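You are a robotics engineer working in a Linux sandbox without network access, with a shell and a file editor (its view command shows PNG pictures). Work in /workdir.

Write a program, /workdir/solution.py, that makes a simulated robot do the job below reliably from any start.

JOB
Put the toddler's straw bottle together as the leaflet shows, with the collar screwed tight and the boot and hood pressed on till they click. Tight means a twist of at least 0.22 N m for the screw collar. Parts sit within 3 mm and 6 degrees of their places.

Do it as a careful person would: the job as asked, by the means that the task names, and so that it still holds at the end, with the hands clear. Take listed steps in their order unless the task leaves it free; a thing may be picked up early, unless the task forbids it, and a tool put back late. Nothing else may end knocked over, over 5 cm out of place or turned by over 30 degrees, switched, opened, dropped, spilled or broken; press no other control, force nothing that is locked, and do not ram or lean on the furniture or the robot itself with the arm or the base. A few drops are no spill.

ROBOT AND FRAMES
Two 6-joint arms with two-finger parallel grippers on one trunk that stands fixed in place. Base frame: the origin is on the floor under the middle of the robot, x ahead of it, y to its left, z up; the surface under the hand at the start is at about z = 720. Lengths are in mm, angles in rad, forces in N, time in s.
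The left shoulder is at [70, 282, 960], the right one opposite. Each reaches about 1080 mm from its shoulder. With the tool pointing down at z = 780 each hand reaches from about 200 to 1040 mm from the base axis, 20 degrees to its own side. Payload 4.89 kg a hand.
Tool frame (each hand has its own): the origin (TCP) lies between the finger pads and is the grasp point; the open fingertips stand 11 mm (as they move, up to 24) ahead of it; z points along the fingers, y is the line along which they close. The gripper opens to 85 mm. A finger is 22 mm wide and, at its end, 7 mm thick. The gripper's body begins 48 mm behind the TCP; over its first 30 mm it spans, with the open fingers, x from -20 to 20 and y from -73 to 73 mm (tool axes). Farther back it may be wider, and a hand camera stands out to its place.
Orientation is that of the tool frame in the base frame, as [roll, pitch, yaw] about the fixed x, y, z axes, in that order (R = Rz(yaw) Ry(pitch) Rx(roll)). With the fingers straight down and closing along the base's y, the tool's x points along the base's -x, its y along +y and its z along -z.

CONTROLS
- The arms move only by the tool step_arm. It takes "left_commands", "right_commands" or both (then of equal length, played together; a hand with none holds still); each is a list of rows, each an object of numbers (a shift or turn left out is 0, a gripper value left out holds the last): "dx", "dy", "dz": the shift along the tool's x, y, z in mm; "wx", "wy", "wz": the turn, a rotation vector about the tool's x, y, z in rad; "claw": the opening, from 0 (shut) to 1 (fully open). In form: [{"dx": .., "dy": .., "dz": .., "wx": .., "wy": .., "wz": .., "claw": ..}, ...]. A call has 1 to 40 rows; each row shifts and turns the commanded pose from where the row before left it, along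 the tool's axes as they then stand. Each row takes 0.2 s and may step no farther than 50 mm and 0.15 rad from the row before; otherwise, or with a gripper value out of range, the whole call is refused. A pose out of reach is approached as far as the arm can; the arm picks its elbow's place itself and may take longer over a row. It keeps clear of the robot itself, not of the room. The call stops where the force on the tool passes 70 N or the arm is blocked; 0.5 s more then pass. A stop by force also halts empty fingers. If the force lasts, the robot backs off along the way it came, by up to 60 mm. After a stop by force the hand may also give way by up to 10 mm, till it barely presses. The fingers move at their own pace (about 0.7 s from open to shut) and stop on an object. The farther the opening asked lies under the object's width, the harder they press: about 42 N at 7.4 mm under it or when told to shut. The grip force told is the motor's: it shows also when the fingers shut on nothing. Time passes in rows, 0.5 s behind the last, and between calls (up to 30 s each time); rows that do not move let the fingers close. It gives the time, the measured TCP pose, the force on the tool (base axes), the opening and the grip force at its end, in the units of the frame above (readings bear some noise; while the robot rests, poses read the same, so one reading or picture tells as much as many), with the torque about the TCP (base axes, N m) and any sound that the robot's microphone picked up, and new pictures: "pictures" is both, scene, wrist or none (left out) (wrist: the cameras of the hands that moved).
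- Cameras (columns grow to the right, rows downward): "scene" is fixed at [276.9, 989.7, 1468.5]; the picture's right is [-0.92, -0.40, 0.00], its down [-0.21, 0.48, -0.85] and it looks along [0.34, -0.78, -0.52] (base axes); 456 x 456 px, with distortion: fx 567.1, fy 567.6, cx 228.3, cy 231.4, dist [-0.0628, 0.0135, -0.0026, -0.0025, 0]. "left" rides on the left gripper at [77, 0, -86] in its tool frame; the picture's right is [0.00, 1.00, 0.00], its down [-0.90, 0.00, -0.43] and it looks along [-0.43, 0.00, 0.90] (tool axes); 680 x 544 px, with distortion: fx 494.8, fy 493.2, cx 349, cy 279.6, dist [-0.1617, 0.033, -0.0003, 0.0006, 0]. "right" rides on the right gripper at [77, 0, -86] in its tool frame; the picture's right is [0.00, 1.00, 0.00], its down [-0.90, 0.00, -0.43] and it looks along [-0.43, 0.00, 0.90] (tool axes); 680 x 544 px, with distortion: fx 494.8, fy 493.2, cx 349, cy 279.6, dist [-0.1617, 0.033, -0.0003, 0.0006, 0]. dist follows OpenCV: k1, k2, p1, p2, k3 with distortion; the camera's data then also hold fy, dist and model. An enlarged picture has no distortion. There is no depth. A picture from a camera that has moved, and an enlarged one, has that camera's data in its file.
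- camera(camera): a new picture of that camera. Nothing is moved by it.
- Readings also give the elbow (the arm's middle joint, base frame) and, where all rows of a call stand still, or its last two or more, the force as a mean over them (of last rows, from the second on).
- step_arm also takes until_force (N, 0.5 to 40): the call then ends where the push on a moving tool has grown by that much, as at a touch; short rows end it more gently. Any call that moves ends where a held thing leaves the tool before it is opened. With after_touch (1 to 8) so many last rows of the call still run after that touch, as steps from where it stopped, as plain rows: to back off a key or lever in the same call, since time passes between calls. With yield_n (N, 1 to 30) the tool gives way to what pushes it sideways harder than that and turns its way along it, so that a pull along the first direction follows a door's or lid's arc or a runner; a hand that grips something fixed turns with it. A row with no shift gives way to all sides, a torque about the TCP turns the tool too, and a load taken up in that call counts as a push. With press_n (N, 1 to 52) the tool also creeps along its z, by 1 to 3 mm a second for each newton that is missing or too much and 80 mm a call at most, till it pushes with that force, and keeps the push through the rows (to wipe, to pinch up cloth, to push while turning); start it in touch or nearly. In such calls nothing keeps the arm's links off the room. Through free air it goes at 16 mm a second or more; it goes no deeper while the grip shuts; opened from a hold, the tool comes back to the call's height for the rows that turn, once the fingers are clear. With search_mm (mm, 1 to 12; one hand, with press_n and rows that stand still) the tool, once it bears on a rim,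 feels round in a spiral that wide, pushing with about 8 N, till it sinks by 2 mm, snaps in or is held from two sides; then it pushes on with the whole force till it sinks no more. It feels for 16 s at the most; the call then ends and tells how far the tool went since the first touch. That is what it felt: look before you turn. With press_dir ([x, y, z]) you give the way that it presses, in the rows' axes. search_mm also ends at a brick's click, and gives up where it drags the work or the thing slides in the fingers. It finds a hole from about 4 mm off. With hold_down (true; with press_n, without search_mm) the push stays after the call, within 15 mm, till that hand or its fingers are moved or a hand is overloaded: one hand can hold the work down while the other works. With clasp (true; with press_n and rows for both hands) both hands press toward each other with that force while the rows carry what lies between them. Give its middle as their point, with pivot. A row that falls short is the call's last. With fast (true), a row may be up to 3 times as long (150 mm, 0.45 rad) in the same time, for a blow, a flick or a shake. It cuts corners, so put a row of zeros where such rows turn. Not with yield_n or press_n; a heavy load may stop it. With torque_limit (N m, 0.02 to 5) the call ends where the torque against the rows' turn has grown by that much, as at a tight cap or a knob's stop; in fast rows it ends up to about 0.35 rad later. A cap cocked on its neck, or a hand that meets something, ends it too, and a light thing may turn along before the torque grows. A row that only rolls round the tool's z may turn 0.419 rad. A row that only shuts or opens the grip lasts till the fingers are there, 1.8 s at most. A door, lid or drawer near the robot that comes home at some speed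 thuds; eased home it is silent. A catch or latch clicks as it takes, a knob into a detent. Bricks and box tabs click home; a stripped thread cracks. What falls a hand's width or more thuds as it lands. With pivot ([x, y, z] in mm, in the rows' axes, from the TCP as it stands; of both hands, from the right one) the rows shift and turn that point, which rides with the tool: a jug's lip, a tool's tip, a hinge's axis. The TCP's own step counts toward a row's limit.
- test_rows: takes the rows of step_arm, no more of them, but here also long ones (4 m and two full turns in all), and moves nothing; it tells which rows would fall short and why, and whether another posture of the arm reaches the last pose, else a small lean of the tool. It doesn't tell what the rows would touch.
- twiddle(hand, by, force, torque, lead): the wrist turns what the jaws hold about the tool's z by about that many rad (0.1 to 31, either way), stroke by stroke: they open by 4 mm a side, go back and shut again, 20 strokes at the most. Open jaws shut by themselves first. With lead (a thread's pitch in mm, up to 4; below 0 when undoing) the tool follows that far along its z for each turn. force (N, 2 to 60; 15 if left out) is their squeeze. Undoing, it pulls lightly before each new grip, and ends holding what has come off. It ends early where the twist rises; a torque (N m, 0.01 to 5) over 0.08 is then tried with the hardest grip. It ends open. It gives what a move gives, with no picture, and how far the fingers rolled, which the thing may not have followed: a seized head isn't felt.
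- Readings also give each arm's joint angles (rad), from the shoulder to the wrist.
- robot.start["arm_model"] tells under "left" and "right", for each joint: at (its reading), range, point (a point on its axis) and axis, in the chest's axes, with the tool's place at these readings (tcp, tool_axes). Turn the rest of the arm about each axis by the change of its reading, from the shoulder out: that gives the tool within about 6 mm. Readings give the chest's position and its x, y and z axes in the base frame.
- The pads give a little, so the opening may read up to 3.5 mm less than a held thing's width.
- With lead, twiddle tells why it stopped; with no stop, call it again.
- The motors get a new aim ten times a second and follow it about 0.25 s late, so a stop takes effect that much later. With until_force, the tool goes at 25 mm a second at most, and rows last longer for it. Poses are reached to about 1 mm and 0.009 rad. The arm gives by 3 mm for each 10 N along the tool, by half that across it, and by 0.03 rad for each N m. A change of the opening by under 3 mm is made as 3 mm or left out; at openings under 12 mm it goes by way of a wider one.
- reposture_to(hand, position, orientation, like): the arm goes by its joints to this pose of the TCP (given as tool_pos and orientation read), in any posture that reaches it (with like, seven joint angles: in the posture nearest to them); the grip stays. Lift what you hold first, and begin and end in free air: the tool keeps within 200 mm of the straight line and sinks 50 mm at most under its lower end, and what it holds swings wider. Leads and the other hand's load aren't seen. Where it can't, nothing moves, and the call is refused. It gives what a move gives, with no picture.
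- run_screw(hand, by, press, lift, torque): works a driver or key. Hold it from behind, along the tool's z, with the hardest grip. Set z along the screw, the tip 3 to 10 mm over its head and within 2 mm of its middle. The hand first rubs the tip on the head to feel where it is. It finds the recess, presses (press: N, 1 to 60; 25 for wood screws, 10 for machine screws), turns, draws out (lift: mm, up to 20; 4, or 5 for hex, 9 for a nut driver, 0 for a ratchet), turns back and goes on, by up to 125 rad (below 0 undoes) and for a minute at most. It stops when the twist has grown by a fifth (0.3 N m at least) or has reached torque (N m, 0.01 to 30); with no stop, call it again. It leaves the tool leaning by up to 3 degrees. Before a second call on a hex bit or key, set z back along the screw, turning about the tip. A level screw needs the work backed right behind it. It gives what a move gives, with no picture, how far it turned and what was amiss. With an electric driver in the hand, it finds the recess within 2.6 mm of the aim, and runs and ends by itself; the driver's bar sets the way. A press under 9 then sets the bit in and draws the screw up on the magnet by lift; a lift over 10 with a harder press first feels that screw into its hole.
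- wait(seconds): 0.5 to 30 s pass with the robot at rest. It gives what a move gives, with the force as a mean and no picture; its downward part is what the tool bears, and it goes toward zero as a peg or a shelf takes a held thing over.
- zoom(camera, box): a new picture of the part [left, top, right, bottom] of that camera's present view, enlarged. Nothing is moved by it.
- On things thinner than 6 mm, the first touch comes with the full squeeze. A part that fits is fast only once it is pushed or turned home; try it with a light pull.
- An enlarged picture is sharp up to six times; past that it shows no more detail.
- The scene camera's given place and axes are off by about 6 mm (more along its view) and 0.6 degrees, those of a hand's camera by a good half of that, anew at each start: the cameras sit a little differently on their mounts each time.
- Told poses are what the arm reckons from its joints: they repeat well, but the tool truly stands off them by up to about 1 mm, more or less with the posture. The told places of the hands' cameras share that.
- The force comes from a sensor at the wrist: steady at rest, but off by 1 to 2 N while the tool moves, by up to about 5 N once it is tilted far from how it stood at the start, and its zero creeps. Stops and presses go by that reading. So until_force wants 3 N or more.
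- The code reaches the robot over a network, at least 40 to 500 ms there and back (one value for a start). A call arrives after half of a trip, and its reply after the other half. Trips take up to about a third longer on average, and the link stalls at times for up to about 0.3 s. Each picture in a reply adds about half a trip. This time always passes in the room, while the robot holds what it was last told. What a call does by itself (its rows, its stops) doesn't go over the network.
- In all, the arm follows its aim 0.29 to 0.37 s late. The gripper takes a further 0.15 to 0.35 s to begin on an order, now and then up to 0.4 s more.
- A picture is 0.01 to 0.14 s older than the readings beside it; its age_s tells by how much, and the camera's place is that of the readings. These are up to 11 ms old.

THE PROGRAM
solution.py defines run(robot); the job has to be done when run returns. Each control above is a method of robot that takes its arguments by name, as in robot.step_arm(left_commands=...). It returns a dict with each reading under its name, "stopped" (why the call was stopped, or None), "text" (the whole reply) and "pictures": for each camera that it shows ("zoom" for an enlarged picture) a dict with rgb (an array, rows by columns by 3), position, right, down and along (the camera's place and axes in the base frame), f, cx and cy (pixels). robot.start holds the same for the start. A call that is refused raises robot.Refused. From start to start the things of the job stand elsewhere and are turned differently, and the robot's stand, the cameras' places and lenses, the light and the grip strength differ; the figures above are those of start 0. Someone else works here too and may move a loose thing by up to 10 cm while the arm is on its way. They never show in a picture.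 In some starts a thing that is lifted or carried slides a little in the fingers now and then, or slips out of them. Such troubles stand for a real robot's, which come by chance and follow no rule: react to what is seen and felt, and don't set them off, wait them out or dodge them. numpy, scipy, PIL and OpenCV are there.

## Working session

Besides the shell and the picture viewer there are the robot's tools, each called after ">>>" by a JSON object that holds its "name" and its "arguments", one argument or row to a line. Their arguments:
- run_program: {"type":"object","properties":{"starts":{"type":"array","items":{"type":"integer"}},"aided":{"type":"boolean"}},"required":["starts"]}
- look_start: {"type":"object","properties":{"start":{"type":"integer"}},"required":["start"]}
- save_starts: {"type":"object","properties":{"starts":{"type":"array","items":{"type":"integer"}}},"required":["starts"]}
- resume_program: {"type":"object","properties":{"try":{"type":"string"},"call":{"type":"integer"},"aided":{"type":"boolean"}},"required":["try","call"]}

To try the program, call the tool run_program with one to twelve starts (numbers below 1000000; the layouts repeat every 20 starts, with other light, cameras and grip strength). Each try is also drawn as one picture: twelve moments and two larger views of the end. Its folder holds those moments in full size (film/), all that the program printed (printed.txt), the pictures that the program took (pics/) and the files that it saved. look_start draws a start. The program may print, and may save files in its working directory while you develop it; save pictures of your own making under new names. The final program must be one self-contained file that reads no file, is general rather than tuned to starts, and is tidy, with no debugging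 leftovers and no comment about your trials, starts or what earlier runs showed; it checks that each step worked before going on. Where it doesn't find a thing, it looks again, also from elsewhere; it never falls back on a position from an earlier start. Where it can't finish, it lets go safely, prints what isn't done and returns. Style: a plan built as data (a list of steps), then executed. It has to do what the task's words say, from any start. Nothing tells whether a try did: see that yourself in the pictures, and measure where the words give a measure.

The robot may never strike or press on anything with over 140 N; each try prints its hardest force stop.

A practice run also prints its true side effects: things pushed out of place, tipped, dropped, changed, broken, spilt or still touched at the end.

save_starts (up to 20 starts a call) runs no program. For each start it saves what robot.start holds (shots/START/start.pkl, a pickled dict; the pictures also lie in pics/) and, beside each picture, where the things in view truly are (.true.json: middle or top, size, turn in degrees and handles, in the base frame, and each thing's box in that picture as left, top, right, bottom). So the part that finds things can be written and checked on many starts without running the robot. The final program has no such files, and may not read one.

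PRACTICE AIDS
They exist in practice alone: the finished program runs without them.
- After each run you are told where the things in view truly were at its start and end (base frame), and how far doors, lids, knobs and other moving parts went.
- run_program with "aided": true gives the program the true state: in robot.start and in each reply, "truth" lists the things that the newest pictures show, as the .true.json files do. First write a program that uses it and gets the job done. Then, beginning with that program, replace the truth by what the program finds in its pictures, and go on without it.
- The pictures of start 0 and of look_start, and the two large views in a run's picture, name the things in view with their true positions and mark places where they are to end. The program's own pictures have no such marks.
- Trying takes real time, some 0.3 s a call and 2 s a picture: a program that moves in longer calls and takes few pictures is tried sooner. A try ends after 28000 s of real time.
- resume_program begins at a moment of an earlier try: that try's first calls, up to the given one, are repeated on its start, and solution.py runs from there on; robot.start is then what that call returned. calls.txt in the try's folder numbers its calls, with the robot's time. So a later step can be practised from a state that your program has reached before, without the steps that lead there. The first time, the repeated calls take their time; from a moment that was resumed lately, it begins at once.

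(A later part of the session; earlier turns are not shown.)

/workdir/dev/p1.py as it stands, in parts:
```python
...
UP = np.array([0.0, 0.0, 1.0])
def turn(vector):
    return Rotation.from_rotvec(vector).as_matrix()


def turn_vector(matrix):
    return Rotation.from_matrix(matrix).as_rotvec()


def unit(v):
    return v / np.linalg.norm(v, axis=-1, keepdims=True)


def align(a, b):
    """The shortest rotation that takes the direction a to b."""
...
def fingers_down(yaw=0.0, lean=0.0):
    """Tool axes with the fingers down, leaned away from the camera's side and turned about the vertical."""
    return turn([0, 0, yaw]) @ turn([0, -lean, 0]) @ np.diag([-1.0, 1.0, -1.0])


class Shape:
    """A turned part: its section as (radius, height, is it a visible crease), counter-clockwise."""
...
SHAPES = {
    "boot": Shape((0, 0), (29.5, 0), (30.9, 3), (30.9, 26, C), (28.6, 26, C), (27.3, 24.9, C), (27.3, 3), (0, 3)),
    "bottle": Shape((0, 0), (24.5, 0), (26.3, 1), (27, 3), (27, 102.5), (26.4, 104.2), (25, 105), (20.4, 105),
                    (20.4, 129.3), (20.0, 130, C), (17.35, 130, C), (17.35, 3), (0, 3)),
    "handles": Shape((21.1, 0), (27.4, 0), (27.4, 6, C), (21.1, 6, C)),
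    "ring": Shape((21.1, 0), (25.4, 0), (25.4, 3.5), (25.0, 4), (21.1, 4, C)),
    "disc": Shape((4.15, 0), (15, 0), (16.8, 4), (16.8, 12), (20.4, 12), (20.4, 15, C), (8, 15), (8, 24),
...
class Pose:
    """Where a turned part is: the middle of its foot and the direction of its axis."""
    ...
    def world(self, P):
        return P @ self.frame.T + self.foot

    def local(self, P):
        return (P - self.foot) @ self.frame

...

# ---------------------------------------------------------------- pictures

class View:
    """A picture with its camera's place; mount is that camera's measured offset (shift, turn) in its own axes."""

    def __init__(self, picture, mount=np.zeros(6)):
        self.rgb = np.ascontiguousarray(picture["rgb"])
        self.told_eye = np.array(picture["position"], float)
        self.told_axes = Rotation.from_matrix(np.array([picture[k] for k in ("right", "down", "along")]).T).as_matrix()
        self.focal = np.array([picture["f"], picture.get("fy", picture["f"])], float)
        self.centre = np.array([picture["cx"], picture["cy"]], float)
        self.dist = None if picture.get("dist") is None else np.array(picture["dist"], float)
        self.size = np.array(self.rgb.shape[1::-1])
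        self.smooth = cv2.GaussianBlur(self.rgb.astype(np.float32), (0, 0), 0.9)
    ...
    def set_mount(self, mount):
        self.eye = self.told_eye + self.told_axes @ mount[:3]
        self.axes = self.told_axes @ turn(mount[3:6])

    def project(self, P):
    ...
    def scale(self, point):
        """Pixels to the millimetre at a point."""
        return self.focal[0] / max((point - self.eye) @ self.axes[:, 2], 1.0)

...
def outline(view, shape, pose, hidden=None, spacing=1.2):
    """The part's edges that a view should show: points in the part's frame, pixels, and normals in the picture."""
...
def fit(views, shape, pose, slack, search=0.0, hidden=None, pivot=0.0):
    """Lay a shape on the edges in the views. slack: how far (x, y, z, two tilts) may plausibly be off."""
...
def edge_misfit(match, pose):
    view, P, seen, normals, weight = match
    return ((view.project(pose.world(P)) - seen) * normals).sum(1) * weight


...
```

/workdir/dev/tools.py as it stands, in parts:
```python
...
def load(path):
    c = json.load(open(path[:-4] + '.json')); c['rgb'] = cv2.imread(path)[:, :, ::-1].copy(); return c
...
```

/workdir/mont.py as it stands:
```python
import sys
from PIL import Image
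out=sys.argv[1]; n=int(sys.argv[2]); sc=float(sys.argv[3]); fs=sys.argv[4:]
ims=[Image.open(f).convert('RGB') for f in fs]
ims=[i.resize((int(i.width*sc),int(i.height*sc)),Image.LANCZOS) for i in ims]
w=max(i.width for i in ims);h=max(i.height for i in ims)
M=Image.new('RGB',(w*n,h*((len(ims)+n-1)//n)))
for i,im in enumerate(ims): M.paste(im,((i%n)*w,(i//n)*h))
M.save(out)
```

```bash
cd /workdir; python3 -c "
import pickle,sys; sys.path.insert(0,'dev')
from p1 import *
np.set_printoptions(suppress=True,linewidth=200)
for s in range(20):
    d=pickle.load(open(f'shots/{s}/start.pkl','rb')); o=f'{s} '
    for h in ('left','right'):
        c=d['pictures'][h]; v=View(c); R=Rotation.from_euler('xyz',d[h+'_orientation']).as_matrix()
        o+=f\"{np.round((v.told_eye-d[h+'_tool_pos'])@R,1)} {np.round(v.told_axes[:,2]@R,3)} \"
    print(o,c['f'],c['rgb'].shape,c['dist'][:2], np.round(d['arm_model']['left']['point'][0]))
"
```

```text
0 [ 77.4   0.8 -85.2] [-0.432 -0.001  0.902] [ 75.   -0.3 -86.6] [-0.432 -0.     0.902]  494.8 (544, 680, 3) [-0.1617  0.033 ] [ 60. 420.   0.]
1 [ 77.4   0.4 -85.4] [-0.431 -0.001  0.902] [ 75.5  -0.4 -86.5] [-0.431  0.001  0.902]  494.8 (544, 680, 3) [-0.1617  0.033 ] [ 60. 420.   0.]
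2 [ 77.   -0.4 -85.1] [-0.431 -0.     0.902] [ 76.4   1.5 -86.6] [-0.431  0.     0.902]  494.8 (544, 680, 3) [-0.1617  0.033 ] [ 60. 420.   0.]
3 [ 77.1  -0.4 -85.4] [-0.431  0.001  0.902] [ 76.7   1.8 -86.6] [-0.431 -0.     0.903]  494.8 (544, 680, 3) [-0.1617  0.033 ] [ 60. 420.   0.]
4 [ 77.   -0.8 -85.8] [-0.429 -0.     0.903] [ 77.2   0.6 -86.4] [-0.429  0.     0.903]  494.8 (544, 680, 3) [-0.1617  0.033 ] [ 60. 420.   0.]
5 [ 76.7   0.5 -85.7] [-0.43   0.     0.903] [ 76.2  -1.  -86.6] [-0.43  -0.001  0.903]  494.8 (544, 680, 3) [-0.1617  0.033 ] [ 60. 420.   0.]
6 [ 76.6   0.9 -85.2] [-0.43  -0.     0.903] [ 76.   -1.5 -86.6] [-0.43  -0.     0.903]  494.8 (544, 680, 3) [-0.1617  0.033 ] [ 60. 420.   0.]
7 [ 77.   -0.8 -85.4] [-0.43   0.001  0.903] [ 77.1   1.3 -86.7] [-0.429  0.001  0.903]  494.8 (544, 680, 3) [-0.1617  0.033 ] [ 60. 420.   0.]
8 [ 77.3  -0.3 -85.2] [-0.431 -0.     0.902] [ 76.1   1.  -86.4] [-0.431 -0.     0.902]  494.8 (544, 680, 3) [-0.1617  0.033 ] [ 60. 420.   0.]
9 [ 76.4   0.2 -85.3] [-0.429  0.001  0.903] [ 77.2  -1.1 -86.5] [-0.429  0.002  0.903]  494.8 (544, 680, 3) [-0.1617  0.033 ] [ 60. 420.   0.]
10 [ 76.6  -0.4 -85.6] [-0.43   0.001  0.903] [ 78.1   0.3 -86.4] [-0.43   0.     0.903]  494.8 (544, 680, 3) [-0.1617  0.033 ] [ 60. 420.   0.]
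11 [ 76.    0.2 -85.3] [-0.43  -0.001  0.903] [ 78.2  -1.  -86.7] [-0.43  -0.     0.903]  494.8 (544, 680, 3) [-0.1617  0.033 ] [ 60. 420.   0.]
12 [ 77.    0.7 -85. ] [-0.43   0.001  0.903] [ 75.5  -0.7 -86.6] [-0.43   0.     0.903]  494.8 (544, 680, 3) [-0.1617  0.033 ] [ 60. 420.   0.]
13 [ 76.4  -0.6 -85.8] [-0.429 -0.     0.903] [ 77.9   0.6 -86.3] [-0.43   0.     0.903]  494.8 (544, 680, 3) [-0.1617  0.033 ] [ 60. 420.   0.]
14 [ 77.4  -0.7 -85.2] [-0.43  -0.001  0.903] [ 77.    1.4 -86.8] [-0.43  -0.     0.903]  494.8 (544, 680, 3) [-0.1617  0.033 ] [ 60. 420.   0.]
15 [ 76.2  -0.8 -85.3] [-0.429  0.001  0.903] [ 77.9   0.5 -86.8] [-0.429  0.002  0.903]  494.8 (544, 680, 3) [-0.1617  0.033 ] [ 60. 420.   0.]
16 [ 76.3   0.6 -85.7] [-0.429  0.     0.903] [ 77.1  -1.  -86.5] [-0.429  0.     0.903]  494.8 (544, 680, 3) [-0.1617  0.033 ] [ 60. 420.   0.]
17 [ 77.5  -0.3 -85.2] [-0.429  0.001  0.903] [ 76.4   1.4 -86.6] [-0.429 -0.     0.903]  494.8 (544, 680, 3) [-0.1617  0.033 ] [ 60. 420.   0.]
18 [ 76.5  -0.4 -85.3] [-0.43  -0.001  0.903] [ 78.4   0.8 -86.5] [-0.43  -0.001  0.903]  494.8 (544, 680, 3) [-0.1617  0.033 ] [ 60. 420.   0.]
19 [ 76.5   0.6 -85.4] [-0.428 -0.001  0.904] [ 76.2  -1.3 -86.4] [-0.43   0.     0.903]  494.8 (544, 680, 3) [-0.1617  0.033 ] [ 60. 420.   0.]
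```

View /workdir/pics/all_left.png

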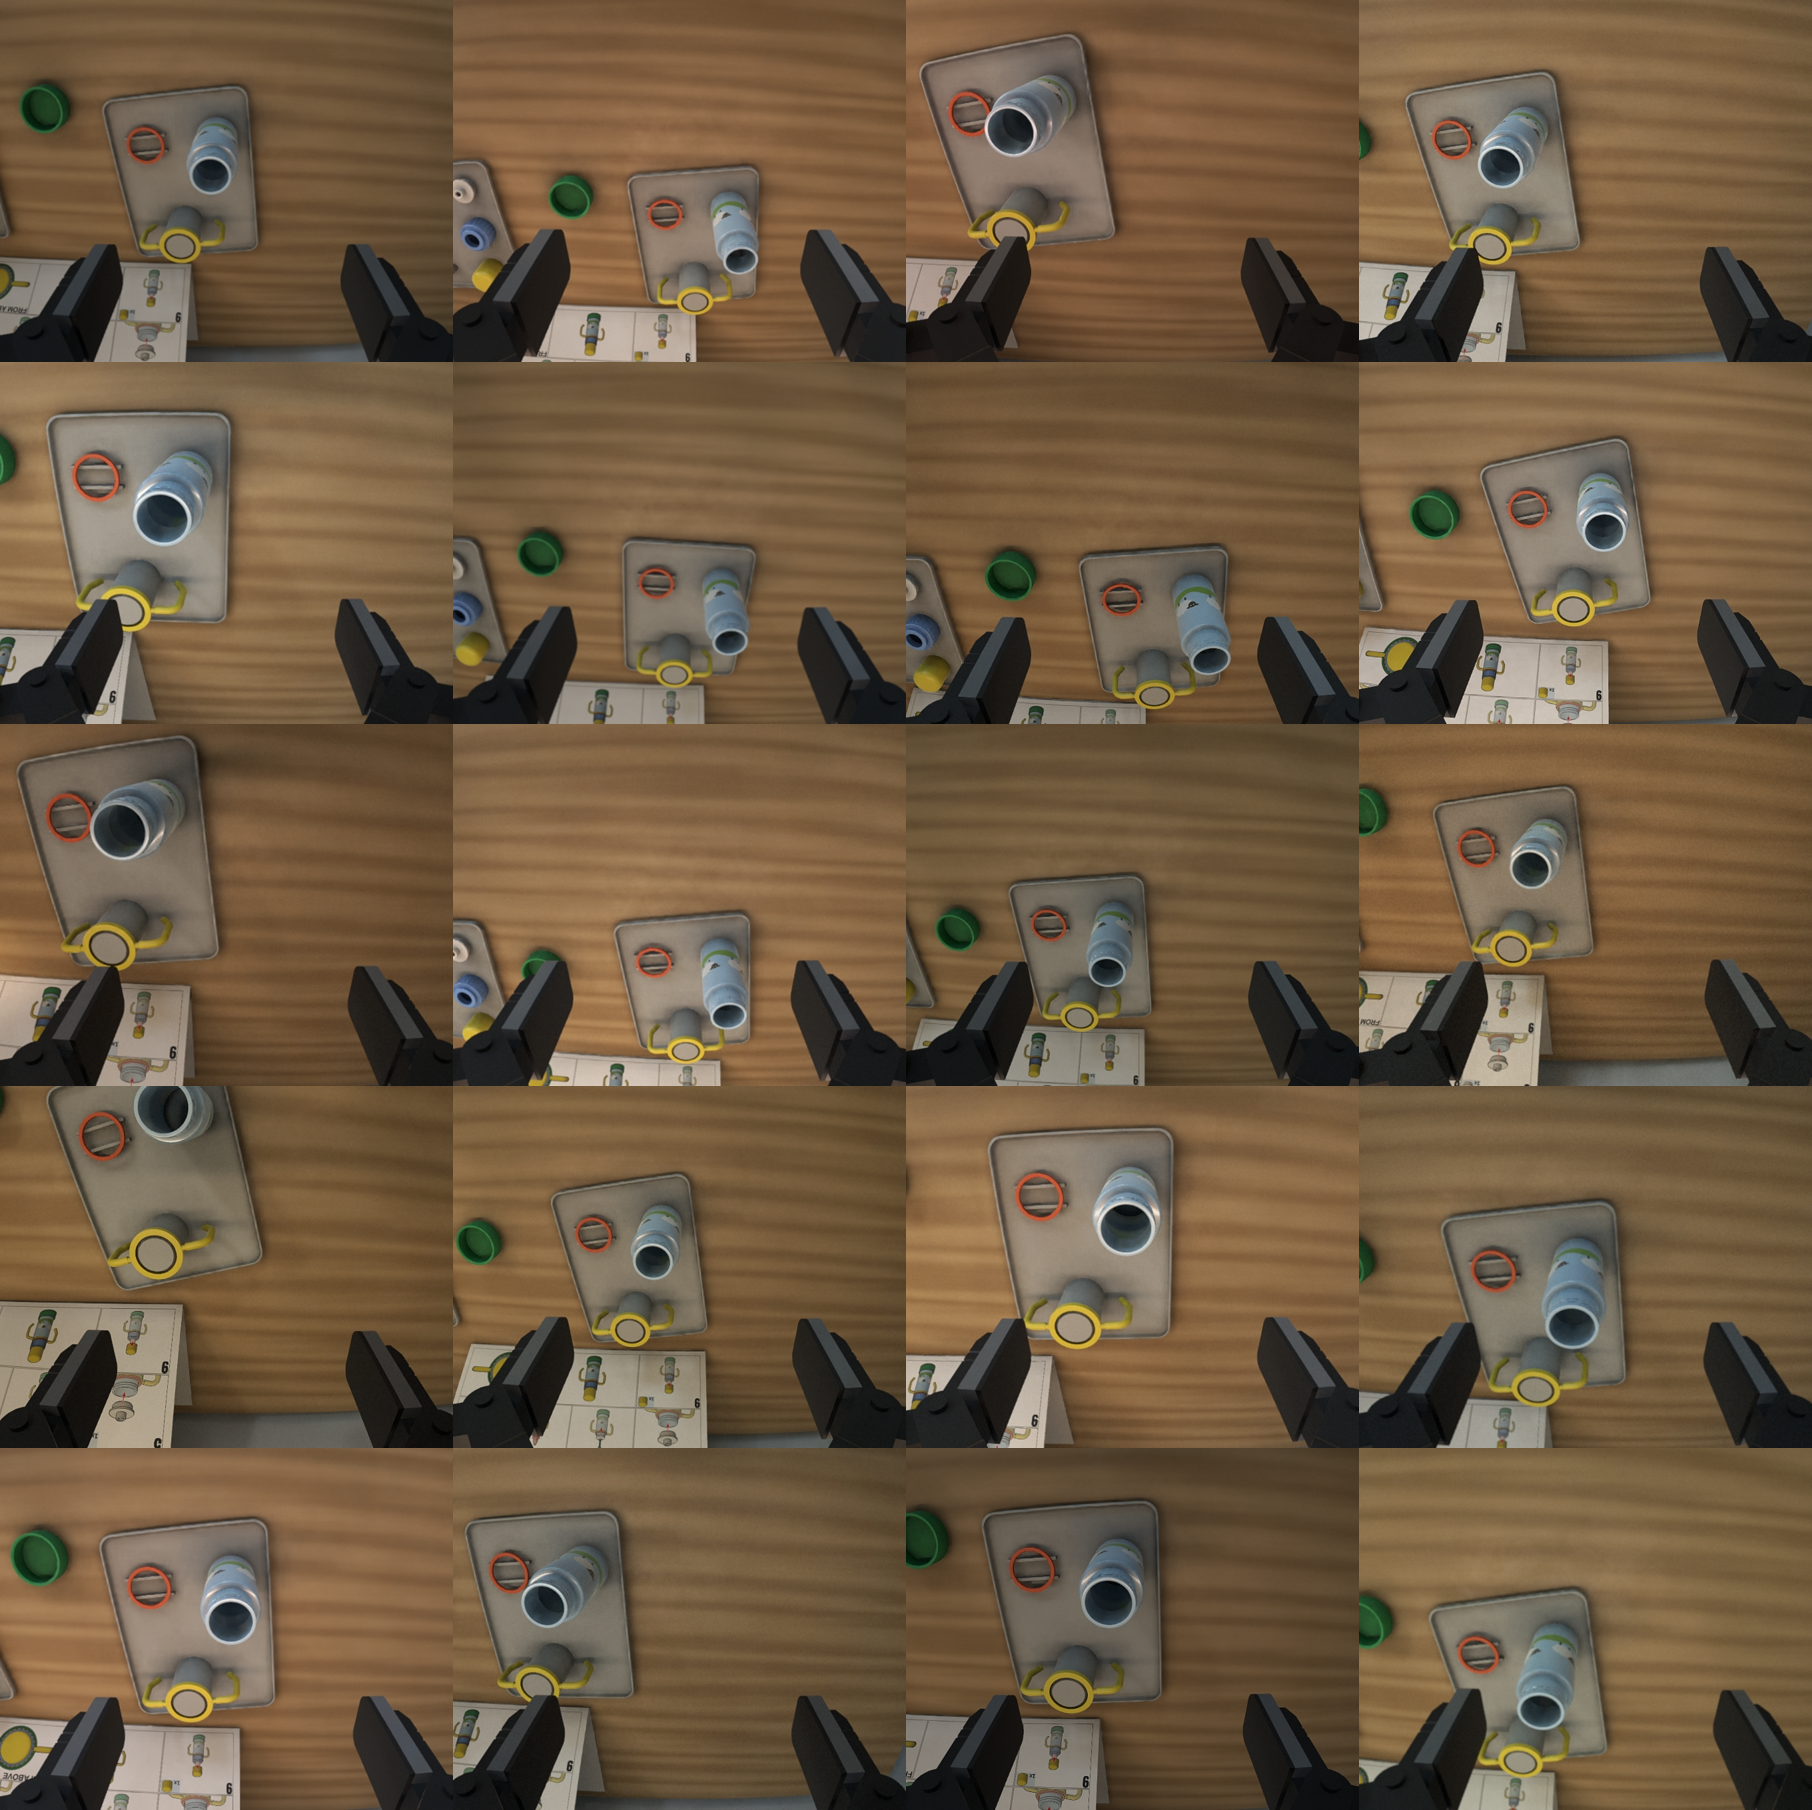

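```bash
cd /workdir; python3 - <<'E'
s=open('dev/p1.py').read()
s=s.replace('''    """A picture with its camera's place; mount is that camera's measured offset (shift, turn) in its own axes."""

    def __init__(self, picture, mount=np.zeros(6)):''','''    """A hand camera's picture. mount: its measured shift and turn in its own axes, and its told place's bias."""

    def __init__(self, picture, mount=np.zeros(9)):''')
s=s.replace('''        self.eye = self.told_eye + self.told_axes @ mount[:3]
        self.axes = self.told_axes @ turn(mount[3:6])
''','''        self.eye = self.told_eye - mount[6:] + self.told_axes @ mount[:3]
        self.axes = self.told_axes @ turn(mount[3:6])
        self.tool_axes = self.told_axes @ CAMERA_AXES.T
        self.tool = self.told_eye - mount[6:] - self.tool_axes @ CAMERA_PLACE
''')
s=s.replace('''# ---------------------------------------------------------------- pictures
''','''# ---------------------------------------------------------------- pictures

CAMERA_PLACE = np.array([77.0, 0.0, -86.3])
CAMERA_AXES = turn([0, -math.asin(0.43), 0]) @ np.array([[0.0, -1, 0], [1, 0, 0], [0, 0, 1]])

''')
s=s.replace("(29.5, 0), (30.9, 3)","(28, 0), (30.9, 3)")
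s=s.replace('"ring": Shape((21.1, 0), (25.4, 0), (25.4, 3.5), (25.0, 4), (21.1, 4, C))','"ring": Shape((22.1, 0), (25.4, 0), (25.4, 3.5), (25.0, 4), (21.1, 4, C), (21.1, 1))')
s=s.replace('"handles": Shape((21.1, 0), (27.4, 0), (27.4, 6, C), (21.1, 6, C))','"handles": Shape((22.1, 0), (27.4, 0), (27.4, 6, C), (21.1, 6, C), (21.1, 1))')
open('dev/p1.py','w').write(s)
E
cat > dev/p2.py <<'E'

# ---------------------------------------------------------------- the hands

FULL_OPENING = 85.0
ROW_KEYS = ("dx", "dy", "dz", "wx", "wy", "wz")


def tip_reach(opening):
    """How far the fingertips stand ahead of the TCP at an opening."""
    return 11.0 + 0.93 * (math.sqrt(57.15 ** 2 - (opening / 2 - 5) ** 2) - 43.13)


def fingers_hide(view, opening):
    """A test of which points the hand's own fingers hide from its camera."""
    tip = tip_reach(opening)

    def hidden(P, eye):
        P, eye = (P - view.tool) @ view.tool_axes, (eye - view.tool) @ view.tool_axes
        Q = P[:, None] + unit(eye - P)[:, None] * np.r_[0:60:1.5, 60:260:3.0][:, None]
        x, y, z = np.abs(Q[..., 0]), np.abs(Q[..., 1]) - opening / 2, Q[..., 2]
        pads = (x < 12.5) & (y > -1.0) & (y < 11) & (z < tip + 1.5)
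        links = (x < 21) & (y > -2) & (y < 34) & (z < tip - 24)
        return (pads | links).any(1)

    return hidden


class Hand:
    """One arm: keeps track of its commanded pose, moves it in straight lines and takes its pictures."""

    def __init__(self, robot, side):
        self.robot, self.side = robot, side
        self.mount = np.zeros(9)
        self.lens = robot.start["pictures"][side] if side in robot.start["pictures"] else robot.camera(camera=side)["pictures"][side]
        self.reply = robot.start
        self.aim, self.axes = self.measured()

    def read(self, name):
        return self.reply[self.side + "_" + name]

    def measured(self):
        return np.array(self.read("tool_pos"), float), Rotation.from_euler("xyz", self.read("orientation")).as_matrix()

    @property
    def opening(self):
        return self.read("gripper_width")

    @property
    def force(self):
        return np.array(self.read("ft_force"), float)

    def play(self, rows, **options):
        self.reply = self.robot.step_arm(**{self.side + "_commands": rows}, **options)
        for row in rows:
            self.aim = self.aim + self.axes @ [row.get(k, 0.0) for k in ROW_KEYS[:3]]
            self.axes = self.axes @ turn([row.get(k, 0.0) for k in ROW_KEYS[3:]])
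        place, axes = self.measured()
        if np.linalg.norm(place - self.aim) > 1.5:
            self.aim = place
        if np.linalg.norm(turn_vector(self.axes.T @ axes)) > 0.015:
            self.axes = axes
        trace(self, rows, options)
        return self.reply["stopped"]

    def line(self, place, axes=None, step=35.0):
        """Rows from the commanded pose straight to another."""
        swing = np.zeros(3) if axes is None else turn_vector(self.axes.T @ axes)
        shift = np.array(place, float) - self.aim
        count = max(1, math.ceil(np.linalg.norm(shift) / step), math.ceil(np.linalg.norm(swing) / 0.14))
        return [dict(zip(ROW_KEYS, map(float, np.r_[shift @ self.axes @ turn(swing * i / count), swing] / count)))
                for i in range(count)]

    def move(self, place, axes=None, step=35.0, **options):
        rows = self.line(place, axes, step)
        for first in range(0, len(rows), 40):
            stopped = self.play(rows[first:first + 40], **options)
            if stopped:
                return stopped
        return None

    def shift(self, by, step=35.0, **options):
        return self.move(self.aim + by, None, step, **options)

    def claw(self, opening):
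        self.play([{"claw": float(np.clip(opening / FULL_OPENING, 0, 1))}])
        return self.opening

    def wide(self):
        return View(self.robot.camera(camera=self.side)["pictures"][self.side], self.mount)

    def zoom(self, points, margin):
        """An enlarged picture of some points and a margin (mm) round them."""
        axes = self.axes @ CAMERA_AXES
        frame = View(dict(self.lens, position=self.aim + self.axes @ CAMERA_PLACE, right=axes[:, 0], down=axes[:, 1],
                          along=axes[:, 2]), np.r_[self.mount[:6], 0, 0, 0])
        points = np.array(points, float).reshape(-1, 3)
        uv, pad = frame.project(points), margin * np.array([[frame.scale(p)] for p in points])
        low, high = (uv - pad).min(0), (uv + pad).max(0)
        half = frame.size * np.clip(((high - low) / frame.size).max(), 1 / 6, 0.98) / 2
        middle = np.clip((low + high) / 2, half, frame.size - half)
        box = [int(round(b)) for b in np.r_[middle - half, middle + half]]
        view = View(self.robot.zoom(camera=self.side, box=box)["pictures"]["zoom"], self.mount)
        view.reading = self.measured()[0]
        return view

    def eye_pose(self, point, distance, yaw=0.0, lean=0.0):
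        """The tool pose from which the camera looks straight at a point."""
        axes = fingers_down(yaw, lean)
        return point - axes @ (CAMERA_PLACE + distance * CAMERA_AXES[:, 2]), axes


def calibrate(hand, shape, pose, views):
    """Work out how the hand's camera sits from several views of one part; returns the part's pose and the misfit."""
    bias = np.mean([v.told_eye - v.told_axes @ CAMERA_AXES.T @ CAMERA_PLACE - v.reading for v in views], axis=0)
    x = np.zeros(9)
    for search in (12.0, 0.0):
        for view in views:
            view.set_mount(np.r_[x[:6], bias])
        fits = [fit([v], shape, Pose(pose.foot + x[6:]), [10, 10, 5, 0.01, 0.01], search, pivot=shape.height / 2)
                for v in views]
        fits = [f for f in fits if f.support > 0.6]

        def misfit(x):
            errors = [x / [4, 4, 4, 0.012, 0.012, 0.012, 30, 30, 3]]
            for f in fits:
                view, P, seen, normals, weight = f.matches[0]
                view.set_mount(np.r_[x[:6], bias])
                error = edge_misfit((view, P, view.project(f.pose.world(P)), normals, weight), Pose(pose.foot + x[6:]))
                errors.append(error / (0.15 * view.scale(pose.foot) * np.linalg.norm(weight)) * 1.4)
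            return np.concatenate(errors)

        result = least_squares(misfit, x, x_scale="jac")
        x = result.x
    hand.mount = np.r_[x[:6], bias]
    return Pose(pose.foot + x[6:]), len(fits), math.sqrt(2 * result.cost / max(len(fits), 1))
E
cat > dev/dbg.py <<'E'

import pickle, os
np.set_printoptions(suppress=True, linewidth=200, precision=2)
_n = [0]
def trace(hand, rows, options):
    r = hand.reply; p, R = hand.measured()
    extra = {k: v for k, v in r.items() if k not in ('text', 'pictures', 'truth', 'time_s', 'stopped') and not k.startswith(('left', 'right', 'chest'))}
    if options or r['stopped'] or extra or any('claw' in x for x in rows):
        print(f"  t{r['time_s']} {hand.side[0]} {options} {rows[-1].get('claw','')} p{p} F{hand.force} M{hand.read('moment')} w{hand.opening} g{hand.read('gripper_force')} {r['stopped'] or ''} {extra or ''}")
def snap(tag, view, items=()):
    im = view.rgb.copy()
    for shape, pose, hidden in items:
        for u in outline(view, shape, pose, hidden)[1]:
            cv2.circle(im, (int(round(u[0]*16)), int(round(u[1]*16))), 11, (255, 0, 255), -1, cv2.LINE_AA, 4)
    cv2.putText(im, tag, (5, 20), 0, .6, (255, 255, 255), 2)
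    cv2.imwrite(f'dbg_{_n[0]:03d}_{tag}.jpg', im[:, :, ::-1]); _n[0] += 1
E
cat > dev/e4.py <<'E'

NAMES = dict(boot='bottle boot', bottle='toddler bottle', handles='handle ring', ring='neck ring', disc='straw disc', straw='valve straw', spout='drinking spout', collar='screw collar', hood='spout hood')
TIP = dict(bottle=108, handles=-1, ring=-1, disc=16.5, straw=131, spout=6, collar=5, hood=12)
WIDTH = dict(bottle=40.8, handles=54.8, ring=50.8, disc=16, straw=12, spout=24.2, collar=52, hood=47)
DATA = []
def rough(robot, name):
    t = {t['name']: t for t in robot.start['truth']}[NAMES[name]]
    return Pose(t['centre'][:2] + [t['foot_top_z'][1] - SHAPES[name].height])
def calib(hand, name, pose):
    shape = SHAPES[name]; mid = pose.at(shape.height / 2); views = []
    for d, yaw, lean in [(380, 0, 0), (290, 1.3, 0), (210, 0, 0), (290, -1.3, 0), (290, 0, -.35), (260, 0, .45)]:
        hand.move(*hand.eye_pose(mid, d, yaw, lean)); views.append(hand.zoom(mid, shape.radius + 16))
    pose, n, e = calibrate(hand, shape, pose, views)
    print('calib', hand.side, hand.mount[:3], hand.mount[3:6] * 1000, hand.mount[6:], pose.foot, n, e); print('MOUNT', list(map(float, hand.mount)))
    return pose
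def see(hand, name, pose, slack, search=0., extra=None, tag='see', lo=0):
    shape = SHAPES[name]
    v = hand.zoom([pose.at(lo), pose.at(shape.height)], shape.radius + 6 + search)
    hid = fingers_hide(v, hand.opening)
    if extra:
        fh = hid; hid = lambda P, eye: fh(P, eye) | extra(P, eye, v)
    f = fit([v], shape, pose, slack, search, hid, pivot=shape.height * .9)
    print(tag, name, f.pose.foot, 'd', f.pose.foot - pose.foot, 'axis', f.pose.axis[:2] * 1000, 'sup', round(f.support, 2))
    snap(f'{tag}_{name}', v, [(shape, f.pose, hid)]); DATA.append((tag, name, v, f.pose, hand.opening))
    return f.pose, v
def in_tool(pose, p, R): return Pose((pose.foot - p) @ R, pose.axis @ R)
def in_world(pose, p, R): return Pose(R @ pose.foot + p, R @ pose.axis)
def pick(hand, name, pose, yaw, squeeze, lift):
    shape = SHAPES[name]; w = WIDTH[name]
    hand.move(np.r_[hand.aim[:2], max(hand.aim[2], 960)])
    hand.move(np.r_[pose.foot[:2], 960], fingers_down(yaw))
    hand.claw(min(85, max(w, 2 * shape.radius) + 20))
    hand.move(pose.at(shape.height + 75))
    pose, v = see(hand, name, pose, [10, 10, 1.5, .003, .003] if name != 'straw' else [10, 10, 1, .05, .05], 8)
    hand.claw(w + 12)
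    at = pose.at(TIP[name] + tip_reach(w))
    hand.move(at + [0, 0, 25]); hand.move(at, step=8, until_force=6)
    hand.claw(w - squeeze)
    held = in_tool(pose, hand.aim, hand.axes); print('expected', held.foot, held.axis)
    hand.shift([0, 0, lift], step=15)
    return inhand(hand, name, held)
def inhand(hand, name, held):
    pose, v = see(hand, name, in_world(held, hand.aim, hand.axes), [2, 2, 3, .05, .05], 3, tag='held')
    held = in_tool(pose, v.tool, v.tool_axes); print('   held', held.foot, held.axis[:2] * 1000, 'tool-aim', v.tool - hand.aim)
    return held, v
def place(hand, name, held, tname, target, entry, seat, yaw, force=4, lo=0):
    shape = SHAPES[name]
    axes = fingers_down(yaw); axes = align(axes @ held.axis, UP) @ axes
    pose_for = lambda h: target.at(h) - axes @ held.foot
    hand.move(np.r_[hand.aim[:2], max(hand.aim[2], pose_for(entry + 50)[2])])
    hand.move(np.r_[pose_for(entry)[:2], hand.aim[2]], axes); hand.move(pose_for(entry + 50))
    def extra(P, eye, v):
        w = in_world(held, v.tool, v.tool_axes); e = w.local(eye); Q = w.local(P)
        Q = Q[:, None] + unit(e - Q)[:, None] * np.arange(0, 200, 1.5)[:, None]
        return ((np.hypot(Q[..., 0], Q[..., 1]) < shape.radius + 1) & (Q[..., 2] > -1) & (Q[..., 2] < shape.height + 1)).any(1)
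    target, v = see(hand, tname, target, [5, 5, 1, .003, .003], 5, extra, 'target', lo)
    hand.move(pose_for(entry + 10))
    held, v = inhand(hand, name, held)
    t2, v = see(hand, tname, target, [1, 1, .1, .001, .001], 0, extra, 'near', lo)
    w = in_world(held, v.tool, v.tool_axes); err = target.at(entry + 2) - w.foot; print('err', err, 'axis', w.axis[:2] * 1000)
    hand.shift(err, step=4)
    held, v = inhand(hand, name, held); w = in_world(held, v.tool, v.tool_axes); print('left', target.at(entry + 2) - w.foot)
    z0 = hand.measured()[0][2] - (w.foot[2] - target.foot[2])
    hand.shift([0, 0, seat - entry - 2 - 5], step=2 if entry - seat < 50 else 4, until_force=force)
    print('foot over target foot', hand.measured()[0][2] - z0, 'seat', seat)
    return target, held, z0
def let_go(hand, name):
    hand.claw(WIDTH[name] + 12); hand.shift([0, 0, 60], step=15)
E
cat > dev/r4.py <<'E'
def run(robot):
    L = Hand(robot, 'left')
    T = {n: rough(robot, n) for n in NAMES}
    L.move(np.r_[L.aim[:2], 1000])
    boot = calib(L, 'boot', T['boot'])
    held, _ = pick(L, 'bottle', T['bottle'], 0, 8, 30)
    boot, held, z0 = place(L, 'bottle', held, 'boot', boot, 26, 3, -.35)
    for f in (10, 20, 30, 45):
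        L.play([{'dz': 0}] * 8, press_n=f); print(L.measured()[0][2] - z0)
    print(L.reply['text'])
    L.shift([0, 0, 10])
    let_go(L, 'bottle')
    bottle, _ = see(L, 'bottle', Pose(boot.at(3)), [5, 5, 5, .01, .01], 5)
    held, _ = pick(L, 'handles', T['handles'], math.pi / 2 + math.radians(5), 4, 75)
    bottle, held, z0 = place(L, 'handles', held, 'bottle', bottle, 130, 105, math.pi / 2 + math.radians(5) - .35, lo=100)
    let_go(L, 'handles')
    see(L, 'handles', Pose(bottle.at(105)), [2, 2, 3, .03, .03], 2)
    held, _ = pick(L, 'ring', T['ring'], math.pi / 2 + math.radians(5), 1.5, 30)
    bottle, held, z0 = place(L, 'ring', held, 'bottle', bottle, 130, 111, math.pi / 2 + math.radians(5) - .35, lo=100)
    let_go(L, 'ring')
    see(L, 'ring', Pose(bottle.at(111)), [2, 2, 3, .03, .03], 2)
    L.move((500, 350, 1000), fingers_down())
    pickle.dump(DATA, open('data.pkl', 'wb'))
E
cat dev/p1.py dev/p2.py dev/dbg.py dev/e4.py dev/r4.py > solution.py
```

```text
(no output)
```

>>> {"name": "run_program", "arguments": {
  "starts": [0],
  "aided": true
}}

```text
start 0: the program crashed; ended at 146 s after 91 calls; force stops 0; side effects: none; picture: runs/006_start0/film.png
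truly, at the start (base frame, mm): bottle boot middle [654.0, 79.0, 733.0], turned 163.0 degrees; handle ring middle [830.0, 258.0, 760.0], turned -85.0 degrees; neck ring middle [708.0, 212.0, 734.0], turned 5.0 degrees; straw disc middle [660.0, -79.0, 736.0], turned -4.0 degrees; valve straw middle [814.0, -179.0, 795.0], turned -4.0 degrees; drinking spout middle [654.0, -169.0, 745.0], turned -4.0 degrees; toddler bottle middle [700.0, 307.0, 789.0], turned -85.0 degrees; screw collar middle [740.0, -84.0, 740.0], turned -4.0 degrees; spout hood middle [821.0, -95.0, 745.0], turned -4.0 degrees; lid parts tray middle [737.0, -129.0, 742.0], turned -94.0 degrees; straw bottle tray middle [764.0, 262.0, 756.0], turned -85.0 degrees
truly, at the end (base frame, mm): bottle boot middle [655.0, 79.0, 733.0], turned 164.0 degrees; handle ring middle [654.0, 79.0, 803.0], turned -105.0 degrees; neck ring middle [709.0, 212.0, 734.0], turned 5.0 degrees; straw disc middle [660.0, -79.0, 736.0], turned -4.0 degrees; valve straw middle [814.0, -179.0, 795.0], turned -4.0 degrees; drinking spout middle [654.0, -169.0, 745.0], turned -4.0 degrees; toddler bottle middle [655.0, 79.0, 790.0], turned -100.0 degrees; screw collar middle [740.0, -84.0, 740.0], turned -4.0 degrees; spout hood middle [821.0, -95.0, 745.0], turned -4.0 degrees; lid parts tray middle [737.0, -129.0, 742.0], turned -94.0 degrees; straw bottle tray middle [764.0, 262.0, 756.0], turned -85.0 degrees
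 M[0.09, -0.1, 0.0] w67.1 g0.0  
see handles [654.9   80.77 828.7 ] d [-0.17  0.1  -0.99] axis [-2.75 -4.1 ] sup 0.69
  t114.9 l {} 0.8329411764705882 p[707.9 212.6 960.1] F[-0.4 -0.7  0.4] M[0.1, -0.07, -0.02] w71.2 g0.0  
see ring [708.36 213.64 732.01] d [0.36 1.64 0.01] axis [0.13 0.02] sup 0.95
  t119.3 l {} 0.7388235294117647 p[707.6 212.4 811.4] F[ 0.  -0.7  1.2] M[0.1, -0.01, -0.01] w63.2 g0.1  
  t122.6 l {'until_force': 6}  p[708.8 213.8 751.1] F[ 0.6 -0.4  0.2] M[0.05, 0.09, 0.01] w63.2 g0.1  
  t124.3 l {} 0.58 p[708.8 213.7 751.1] F[ 0.3 -0.5  0.2] M[0.06, 0.06, 0.01] w49.7 g1.2  
expected [ 0.    0.   19.54] [-0. -0. -1.]
held ring [706.65 210.5  763.27] d [-1.71 -3.14  1.27] axis [ 25.15 -10.57] sup 0.12
   held [ 3.32  1.92 17.95] [ 16.96 -26.36] tool-aim [-0.14  0.41 -0.34]
target bottle [655.17  80.5  725.16] d [ 0.24 -0.2   0.47] axis [ 1.05 -0.18] sup 0.84
held ring [651.81  80.04 861.04] d [-3.5  -0.44 -4.12] axis [ 29.78 -13.8 ] sup 0.4
   held [ 5.3   4.91 22.17] [ 24.27 -63.15] tool-aim [-0.27  0.85  0.15]
near bottle [655.32  80.54 725.16] d [0.16 0.03 0.  ] axis [ 1.21 -0.12] sup 0.92
err [ 3.49  0.44 -3.98] axis [ 29.66 -13.78]
held ring [652.02  78.47 854.8 ] d [-3.47 -1.21 -2.11] axis [20.51 25.38] sup 0.48
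   held [ 7.6   8.34 24.65] [-11.3  -43.69] tool-aim [0.31 0.24 0.44]
left [3.29 2.   2.36]
  t139.0 l {'until_force': 4}  p[661.1  84.1 874.9] F[-0.4 -0.9  1.5] M[0.16, 0.04, -0.02] w49.1 g0.4 stopped in row 5 (left hand): the force on the tool changed by as much as was asked; the commanded pose now lies on the row's line, as far along as the tool got {'stopped in row 5 (left hand)': "the force on the tool changed by as much as was asked; the commanded pose now lies on the row's line, as far along as the tool got"}
foot over target foot 125.14466428286937 seat 111
  t140.6 l {} 0.7388235294117647 p[661.   84.2 875.1] F[-0.1 -0.8  0.6] M[0.13, 0.0, -0.01] w63.2 g0.2  
see ring [655.57  80.39 835.91] d [ 0.29 -0.09 -0.25] axis [-18.05 -12.73] sup 0.53
Traceback (most recent call last):
  File "solution.py", line 532, in run
    pickle.dump(DATA, open('data.pkl', 'wb'))
    ~~~~~~~~~~~^^^^^^^^^^^^^^^^^^^^^^^^^^^^^^
_pickle.PicklingError: Can't pickle <class '<run_path>.View'>: import of module '<run_path>' failed
```

```bash
cd /workdir; head -c 6500 runs/006_start0/printed.txt; python3 mont.py pics/m.png 5 .6 runs/006_start0/dbg_*.jpg
```

```text
calib left [-0. -0. -0.] [0. 0. 0.] [-0.32  0.5  -1.13] [654.  79. 720.] 0 2.4393300208434614e-09
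MOUNT [-3.324545083671637e-10, -1.7403163354856588e-09, -4.672493503221631e-10, 3.5411940307178424e-14, 1.1699456236701627e-15, 8.33823027984737e-14, -0.31919694387291503, 0.5041938023374067, -1.1307008517923502]
  t28.4 l {} 0.8705882352941177 p[699.9 307.5 960.2] F[-0.9 -0.5  0.3] M[0.06, -0.15, -0.01] w74.4 g0.1  
see bottle [701.91 306.26 724.62] d [ 1.91 -0.74  0.62] axis [-1.76 -2.31] sup 0.94
  t31.9 l {} 0.6211764705882352 p[700.3 307.6 929.1] F[-0.3 -0.5  0.5] M[0.07, -0.04, 0.0] w53.3 g0.0  
  t35.5 l {'until_force': 6}  p[701.7 306.8 854.5] F[-0.8 -0.3  0.1] M[0.04, -0.12, 0.01] w53.3 g0.1  
  t37.8 l {} 0.38588235294117645 p[701.7 306.7 854.6] F[-0.5 -0.1  0.2] M[0.02, -0.09, 0.01] w40.8 g41.1  
expected [ -0.23   0.3  130.07] [ 0. -0. -1.]
held bottle [701.52 306.14 753.47] d [-0.39 -0.12 -1.15] axis [-1.43  0.53] sup 0.9
   held [  0.03  -0.52 130.7 ] [2.2 0. ] tool-aim [-0.03  0.78 -0.52]
target boot [655.45  78.26 720.09] d [ 1.45 -0.74  0.09] axis [-0.72 -1.14] sup 0.99
held bottle [655.55  77.88 755.9 ] d [ 0.12 -0.33 -0.19] axis [1.84 3.96] sup 0.94
   held [  0.17  -0.56 130.82] [-0.17 -0.09] tool-aim [ 0.22  0.29 -0.07]
near boot [655.28  78.25 720.09] d [-0.18 -0.01  0.  ] axis [-0.79 -1.15] sup 0.95
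err [-0.12  0.24 -8.01] axis [1.82 3.96]
held bottle [655.84  78.53 747.12] d [ 0.67  0.05 -0.83] axis [0.05 2.94] sup 0.95
   held [  0.1   -0.4  131.02] [ 0.84 -1.43] tool-aim [ 0.46  0.55 -0.64]
left [-0.41 -0.3   0.96]
  t54.2 l {'until_force': 4}  p[655.9  79.3 857.3] F[-0.2 -0.1  0.9] M[0.02, -0.05, 0.0] w40.3 g39.7 stopped in row 13 (left hand): the force on the tool changed by as much as was asked; the commanded pose now lies on the row's line, as far along as the tool got {'stopped in row 13 (left hand)': "the force on the tool changed by as much as was asked; the commanded pose now lies on the row's line, as far along as the tool got"}
foot over target foot 6.136335584341509 seat 3
  t56.8 l {'press_n': 10}  p[656.4  78.7 856.9] F[-1.6  0.2  8.9] M[0.1, 0.14, 0.0] w40.3 g40.2  
5.736335584341532
  t59.5 l {'press_n': 20}  p[656.6  79.  856.8] F[-2.6 -0.2 19.1] M[0.05, 0.2, 0.0] w40.3 g40.1  
5.636335584341509
  t62.1 l {'press_n': 30}  p[657.3  78.7 856.6] F[-2.4  0.8 29.2] M[0.1, 0.2, 0.01] w40.3 g39.7  
5.4363355843415775
  t64.8 l {'press_n': 45}  p[657.3  78.2 851.5] F[-6.7 -1.  44. ] M[0.26, 0.41, -0.03] w40.3 g40.3  {'heard': 'snap'}
0.33633558434155475
time_s: 64.8
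left_tool_pos: [657.3, 78.2, 851.5]
left_orientation: [-3.14, 0.002, 2.791]
left_ft_force: [-6.7, -1.0, 44.0]
left_mean force: [-6.48, -0.08, 39.83]
left_moment: [0.26, 0.41, -0.03]
left_gripper_width: 40.3
left_gripper_force: 40.3
left_joint angles: [0.323, 0.62, 0.0, 1.527, 2.149, 1.567, -0.03]
left_elbow: [292.0, 335.0, 1306.0]
right_tool_pos: [538.3, -152.7, 980.4]
right_orientation: [-3.141, 0.001, -3.141]
right_ft_force: [0.6, 0.1, 0.0]
right_mean force: [0.46, -0.19, -0.17]
right_moment: [-0.02, 0.09, 0.01]
right_gripper_width: 85.3
right_gripper_force: 0.0
right_joint angles: [0.262, 0.173, 0.0, 1.81, 1.983, 1.573, 0.262]
right_elbow: [128.9, -394.1, 1378.9]
left joints allow a turn about the tool's z of: [2.967, -2.967]
chest position: [-1.1, -0.1, 960.0]
chest axes: [[1.0, 0.0, 0.0011], [0.0, 1.0, 0.0001], [-0.0011, -0.0001, 1.0]]
heard: snap
  t68.1 l {} 0.6211764705882352 p[657.1  78.3 851.5] F[ 0.1 -0.8  0.6] M[0.11, 0.01, 0.0] w53.6 g0.1  
see bottle [656.65  77.98 725.82] d [ 1.19 -0.28  2.73] axis [-5.35 -0.2 ] sup 0.91
  t77.8 l {} 0.88 p[829.6 258.5 959.9] F[-0.4 -1.3  0.3] M[0.17, -0.06, -0.01] w75.7 g0.0  
see handles [829.61 259.76 785.61] d [-0.39  1.76 -0.39] axis [-0.13  1.67] sup 0.94
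  t81.8 l {} 0.7858823529411765 p[829.6 258.5 866.9] F[-0.2 -0.7  0.4] M[0.11, -0.03, 0.0] w67.1 g0.0  
  t85.2 l {'until_force': 6}  p[829.3 260.  804.6] F[0.4 0.1 0.7] M[-0.01, 0.06, -0.01] w67.1 g0.1  
  t87.6 l {} 0.5976470588235294 p[829.6 260.  805. ] F[-0.5 -0.1  0.5] M[0.03, -0.08, -0.01] w54.9 g20.5  
expected [ 0.03  0.   18.79] [-0. -0. -1.]
held handles [829.6  259.39 860.51] d [-0.01 -0.37 -0.1 ] axis [7.16 2.18] sup 0.93
   held [ 0.52 -0.46 19.01] [ -0.04 -10.01] tool-aim [-0.56  0.1   0.12]
target bottle [654.92  80.7  724.69] d [-1.72  2.73 -1.13] axis [ 1.39 -0.34] sup 0.89
held handles [654.93  80.45 864.18] d [-0.19 -0.2  -0.51] axis [-2.02  3.69] sup 0.97
   held [ 0.47 -0.43 19.03] [-1.35 -6.47] tool-aim [-0.15 -0.23 -0.49]
near bottle [655.42  80.51 724.68] d [ 0.5  -0.19 -0.01] axis [1.41 0.02] sup 0.99
err [ 0.19  0.19 -7.5 ] axis [-1.91  3.58]
held handles [654.41  80.6  856.82] d [-0.88 -0.3  -0.35] axis [-2.05  3.2 ] sup 0.97
   held [ 0.42 -0.41 19.09] [-0.78 -6.3 ] tool-aim [-0.85 -0.33 -0.29]
left [ 0.7   0.06 -0.13]
  t105.3 l {'until_force': 4}  p[654.9  80.9 847.8] F[-0.4 -0.6  1. ] M[0.09, -0.09, -0.01] w54.9 g20.6 stopped in row 16 (left hand): the force on the tool changed by as much as was asked; the commanded pose now lies on the row's line, as far along as the tool got {'stopped in row 16 (left hand)': "the force on the tool changed by as much as was asked; the commanded pose now lies on the row's line, as far along as the tool got"}
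foot over target foot 104.02724236381528 seat 105
  t107.0 l {} 0.7858823529411765 p[654.8  80.9 847.8] F[-0.6 -0.6  0.5] M[0.09, -0.1, 0.0] w67.1 g0.0  
see handles [654.9   80.77 828.7 ] d [-0.17  0.1  -0.99] axis [-2.75 -4.1 ] sup 0.69
  t114.9 l {} 0.8329411764705882 p[707.9 212.6 960.1] F[-0.4 -0.7  0.4] M[0.1, -0.07, -0.02] w71.2 g0.0  
see ring [708.36 213.64 732.01] d [0.36 1.64 0.01] axis [0.13 0.02] sup 0.95
  t119.3 l {} 0.7388235294117647 p[707.6 212.4 811.4] F[ 0.  -0.7  1.2] M[0.1, -0.01, -0.01] w63.2 g0.1  
  t122.6 l {'until_force': 6}  p[708.8 213.8 751.1] F[ 0.6 -0.4  0.2] M[0.05, 0.09, 0.01] w63.2 g0.1  
  t124.3 l {} 0.58 p[708.8 213.7 751.1] F[ 0.3 -0.5  0.2] M[0.06, 0.06, 0.01] w49.7 g1.2  
expected [ 0.    0.   19.54] [-0. -0. -1.]
held ring [706.65 210.5  763.27] d [-1.71 -3.14  1.27] axis [ 25.15 -10.57] sup 0.12
   held [ 3.32  1.92 17.95] [ 16.96 -26.36] tool-aim [-0.14  0.41 -0.34]
target bottle [655.17  80.5  725.16] d [ 0.24 -0.2   0.47] axis [ 1.05 -0.18] sup 0.84
held ring [651.81  80.04 861.04] d [-3.5  -0.44 -4.12] axis [ 29.78 -13.8 ] sup 0.4
   held [ 5.3   4.91 22.17] [ 24.27 -63.15] tool-aim [-0.27  0.85  0.15]
near bottle [655.32  80.54 725.16] d [0.16 0.03 0.  ] axis [ 1.21
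```

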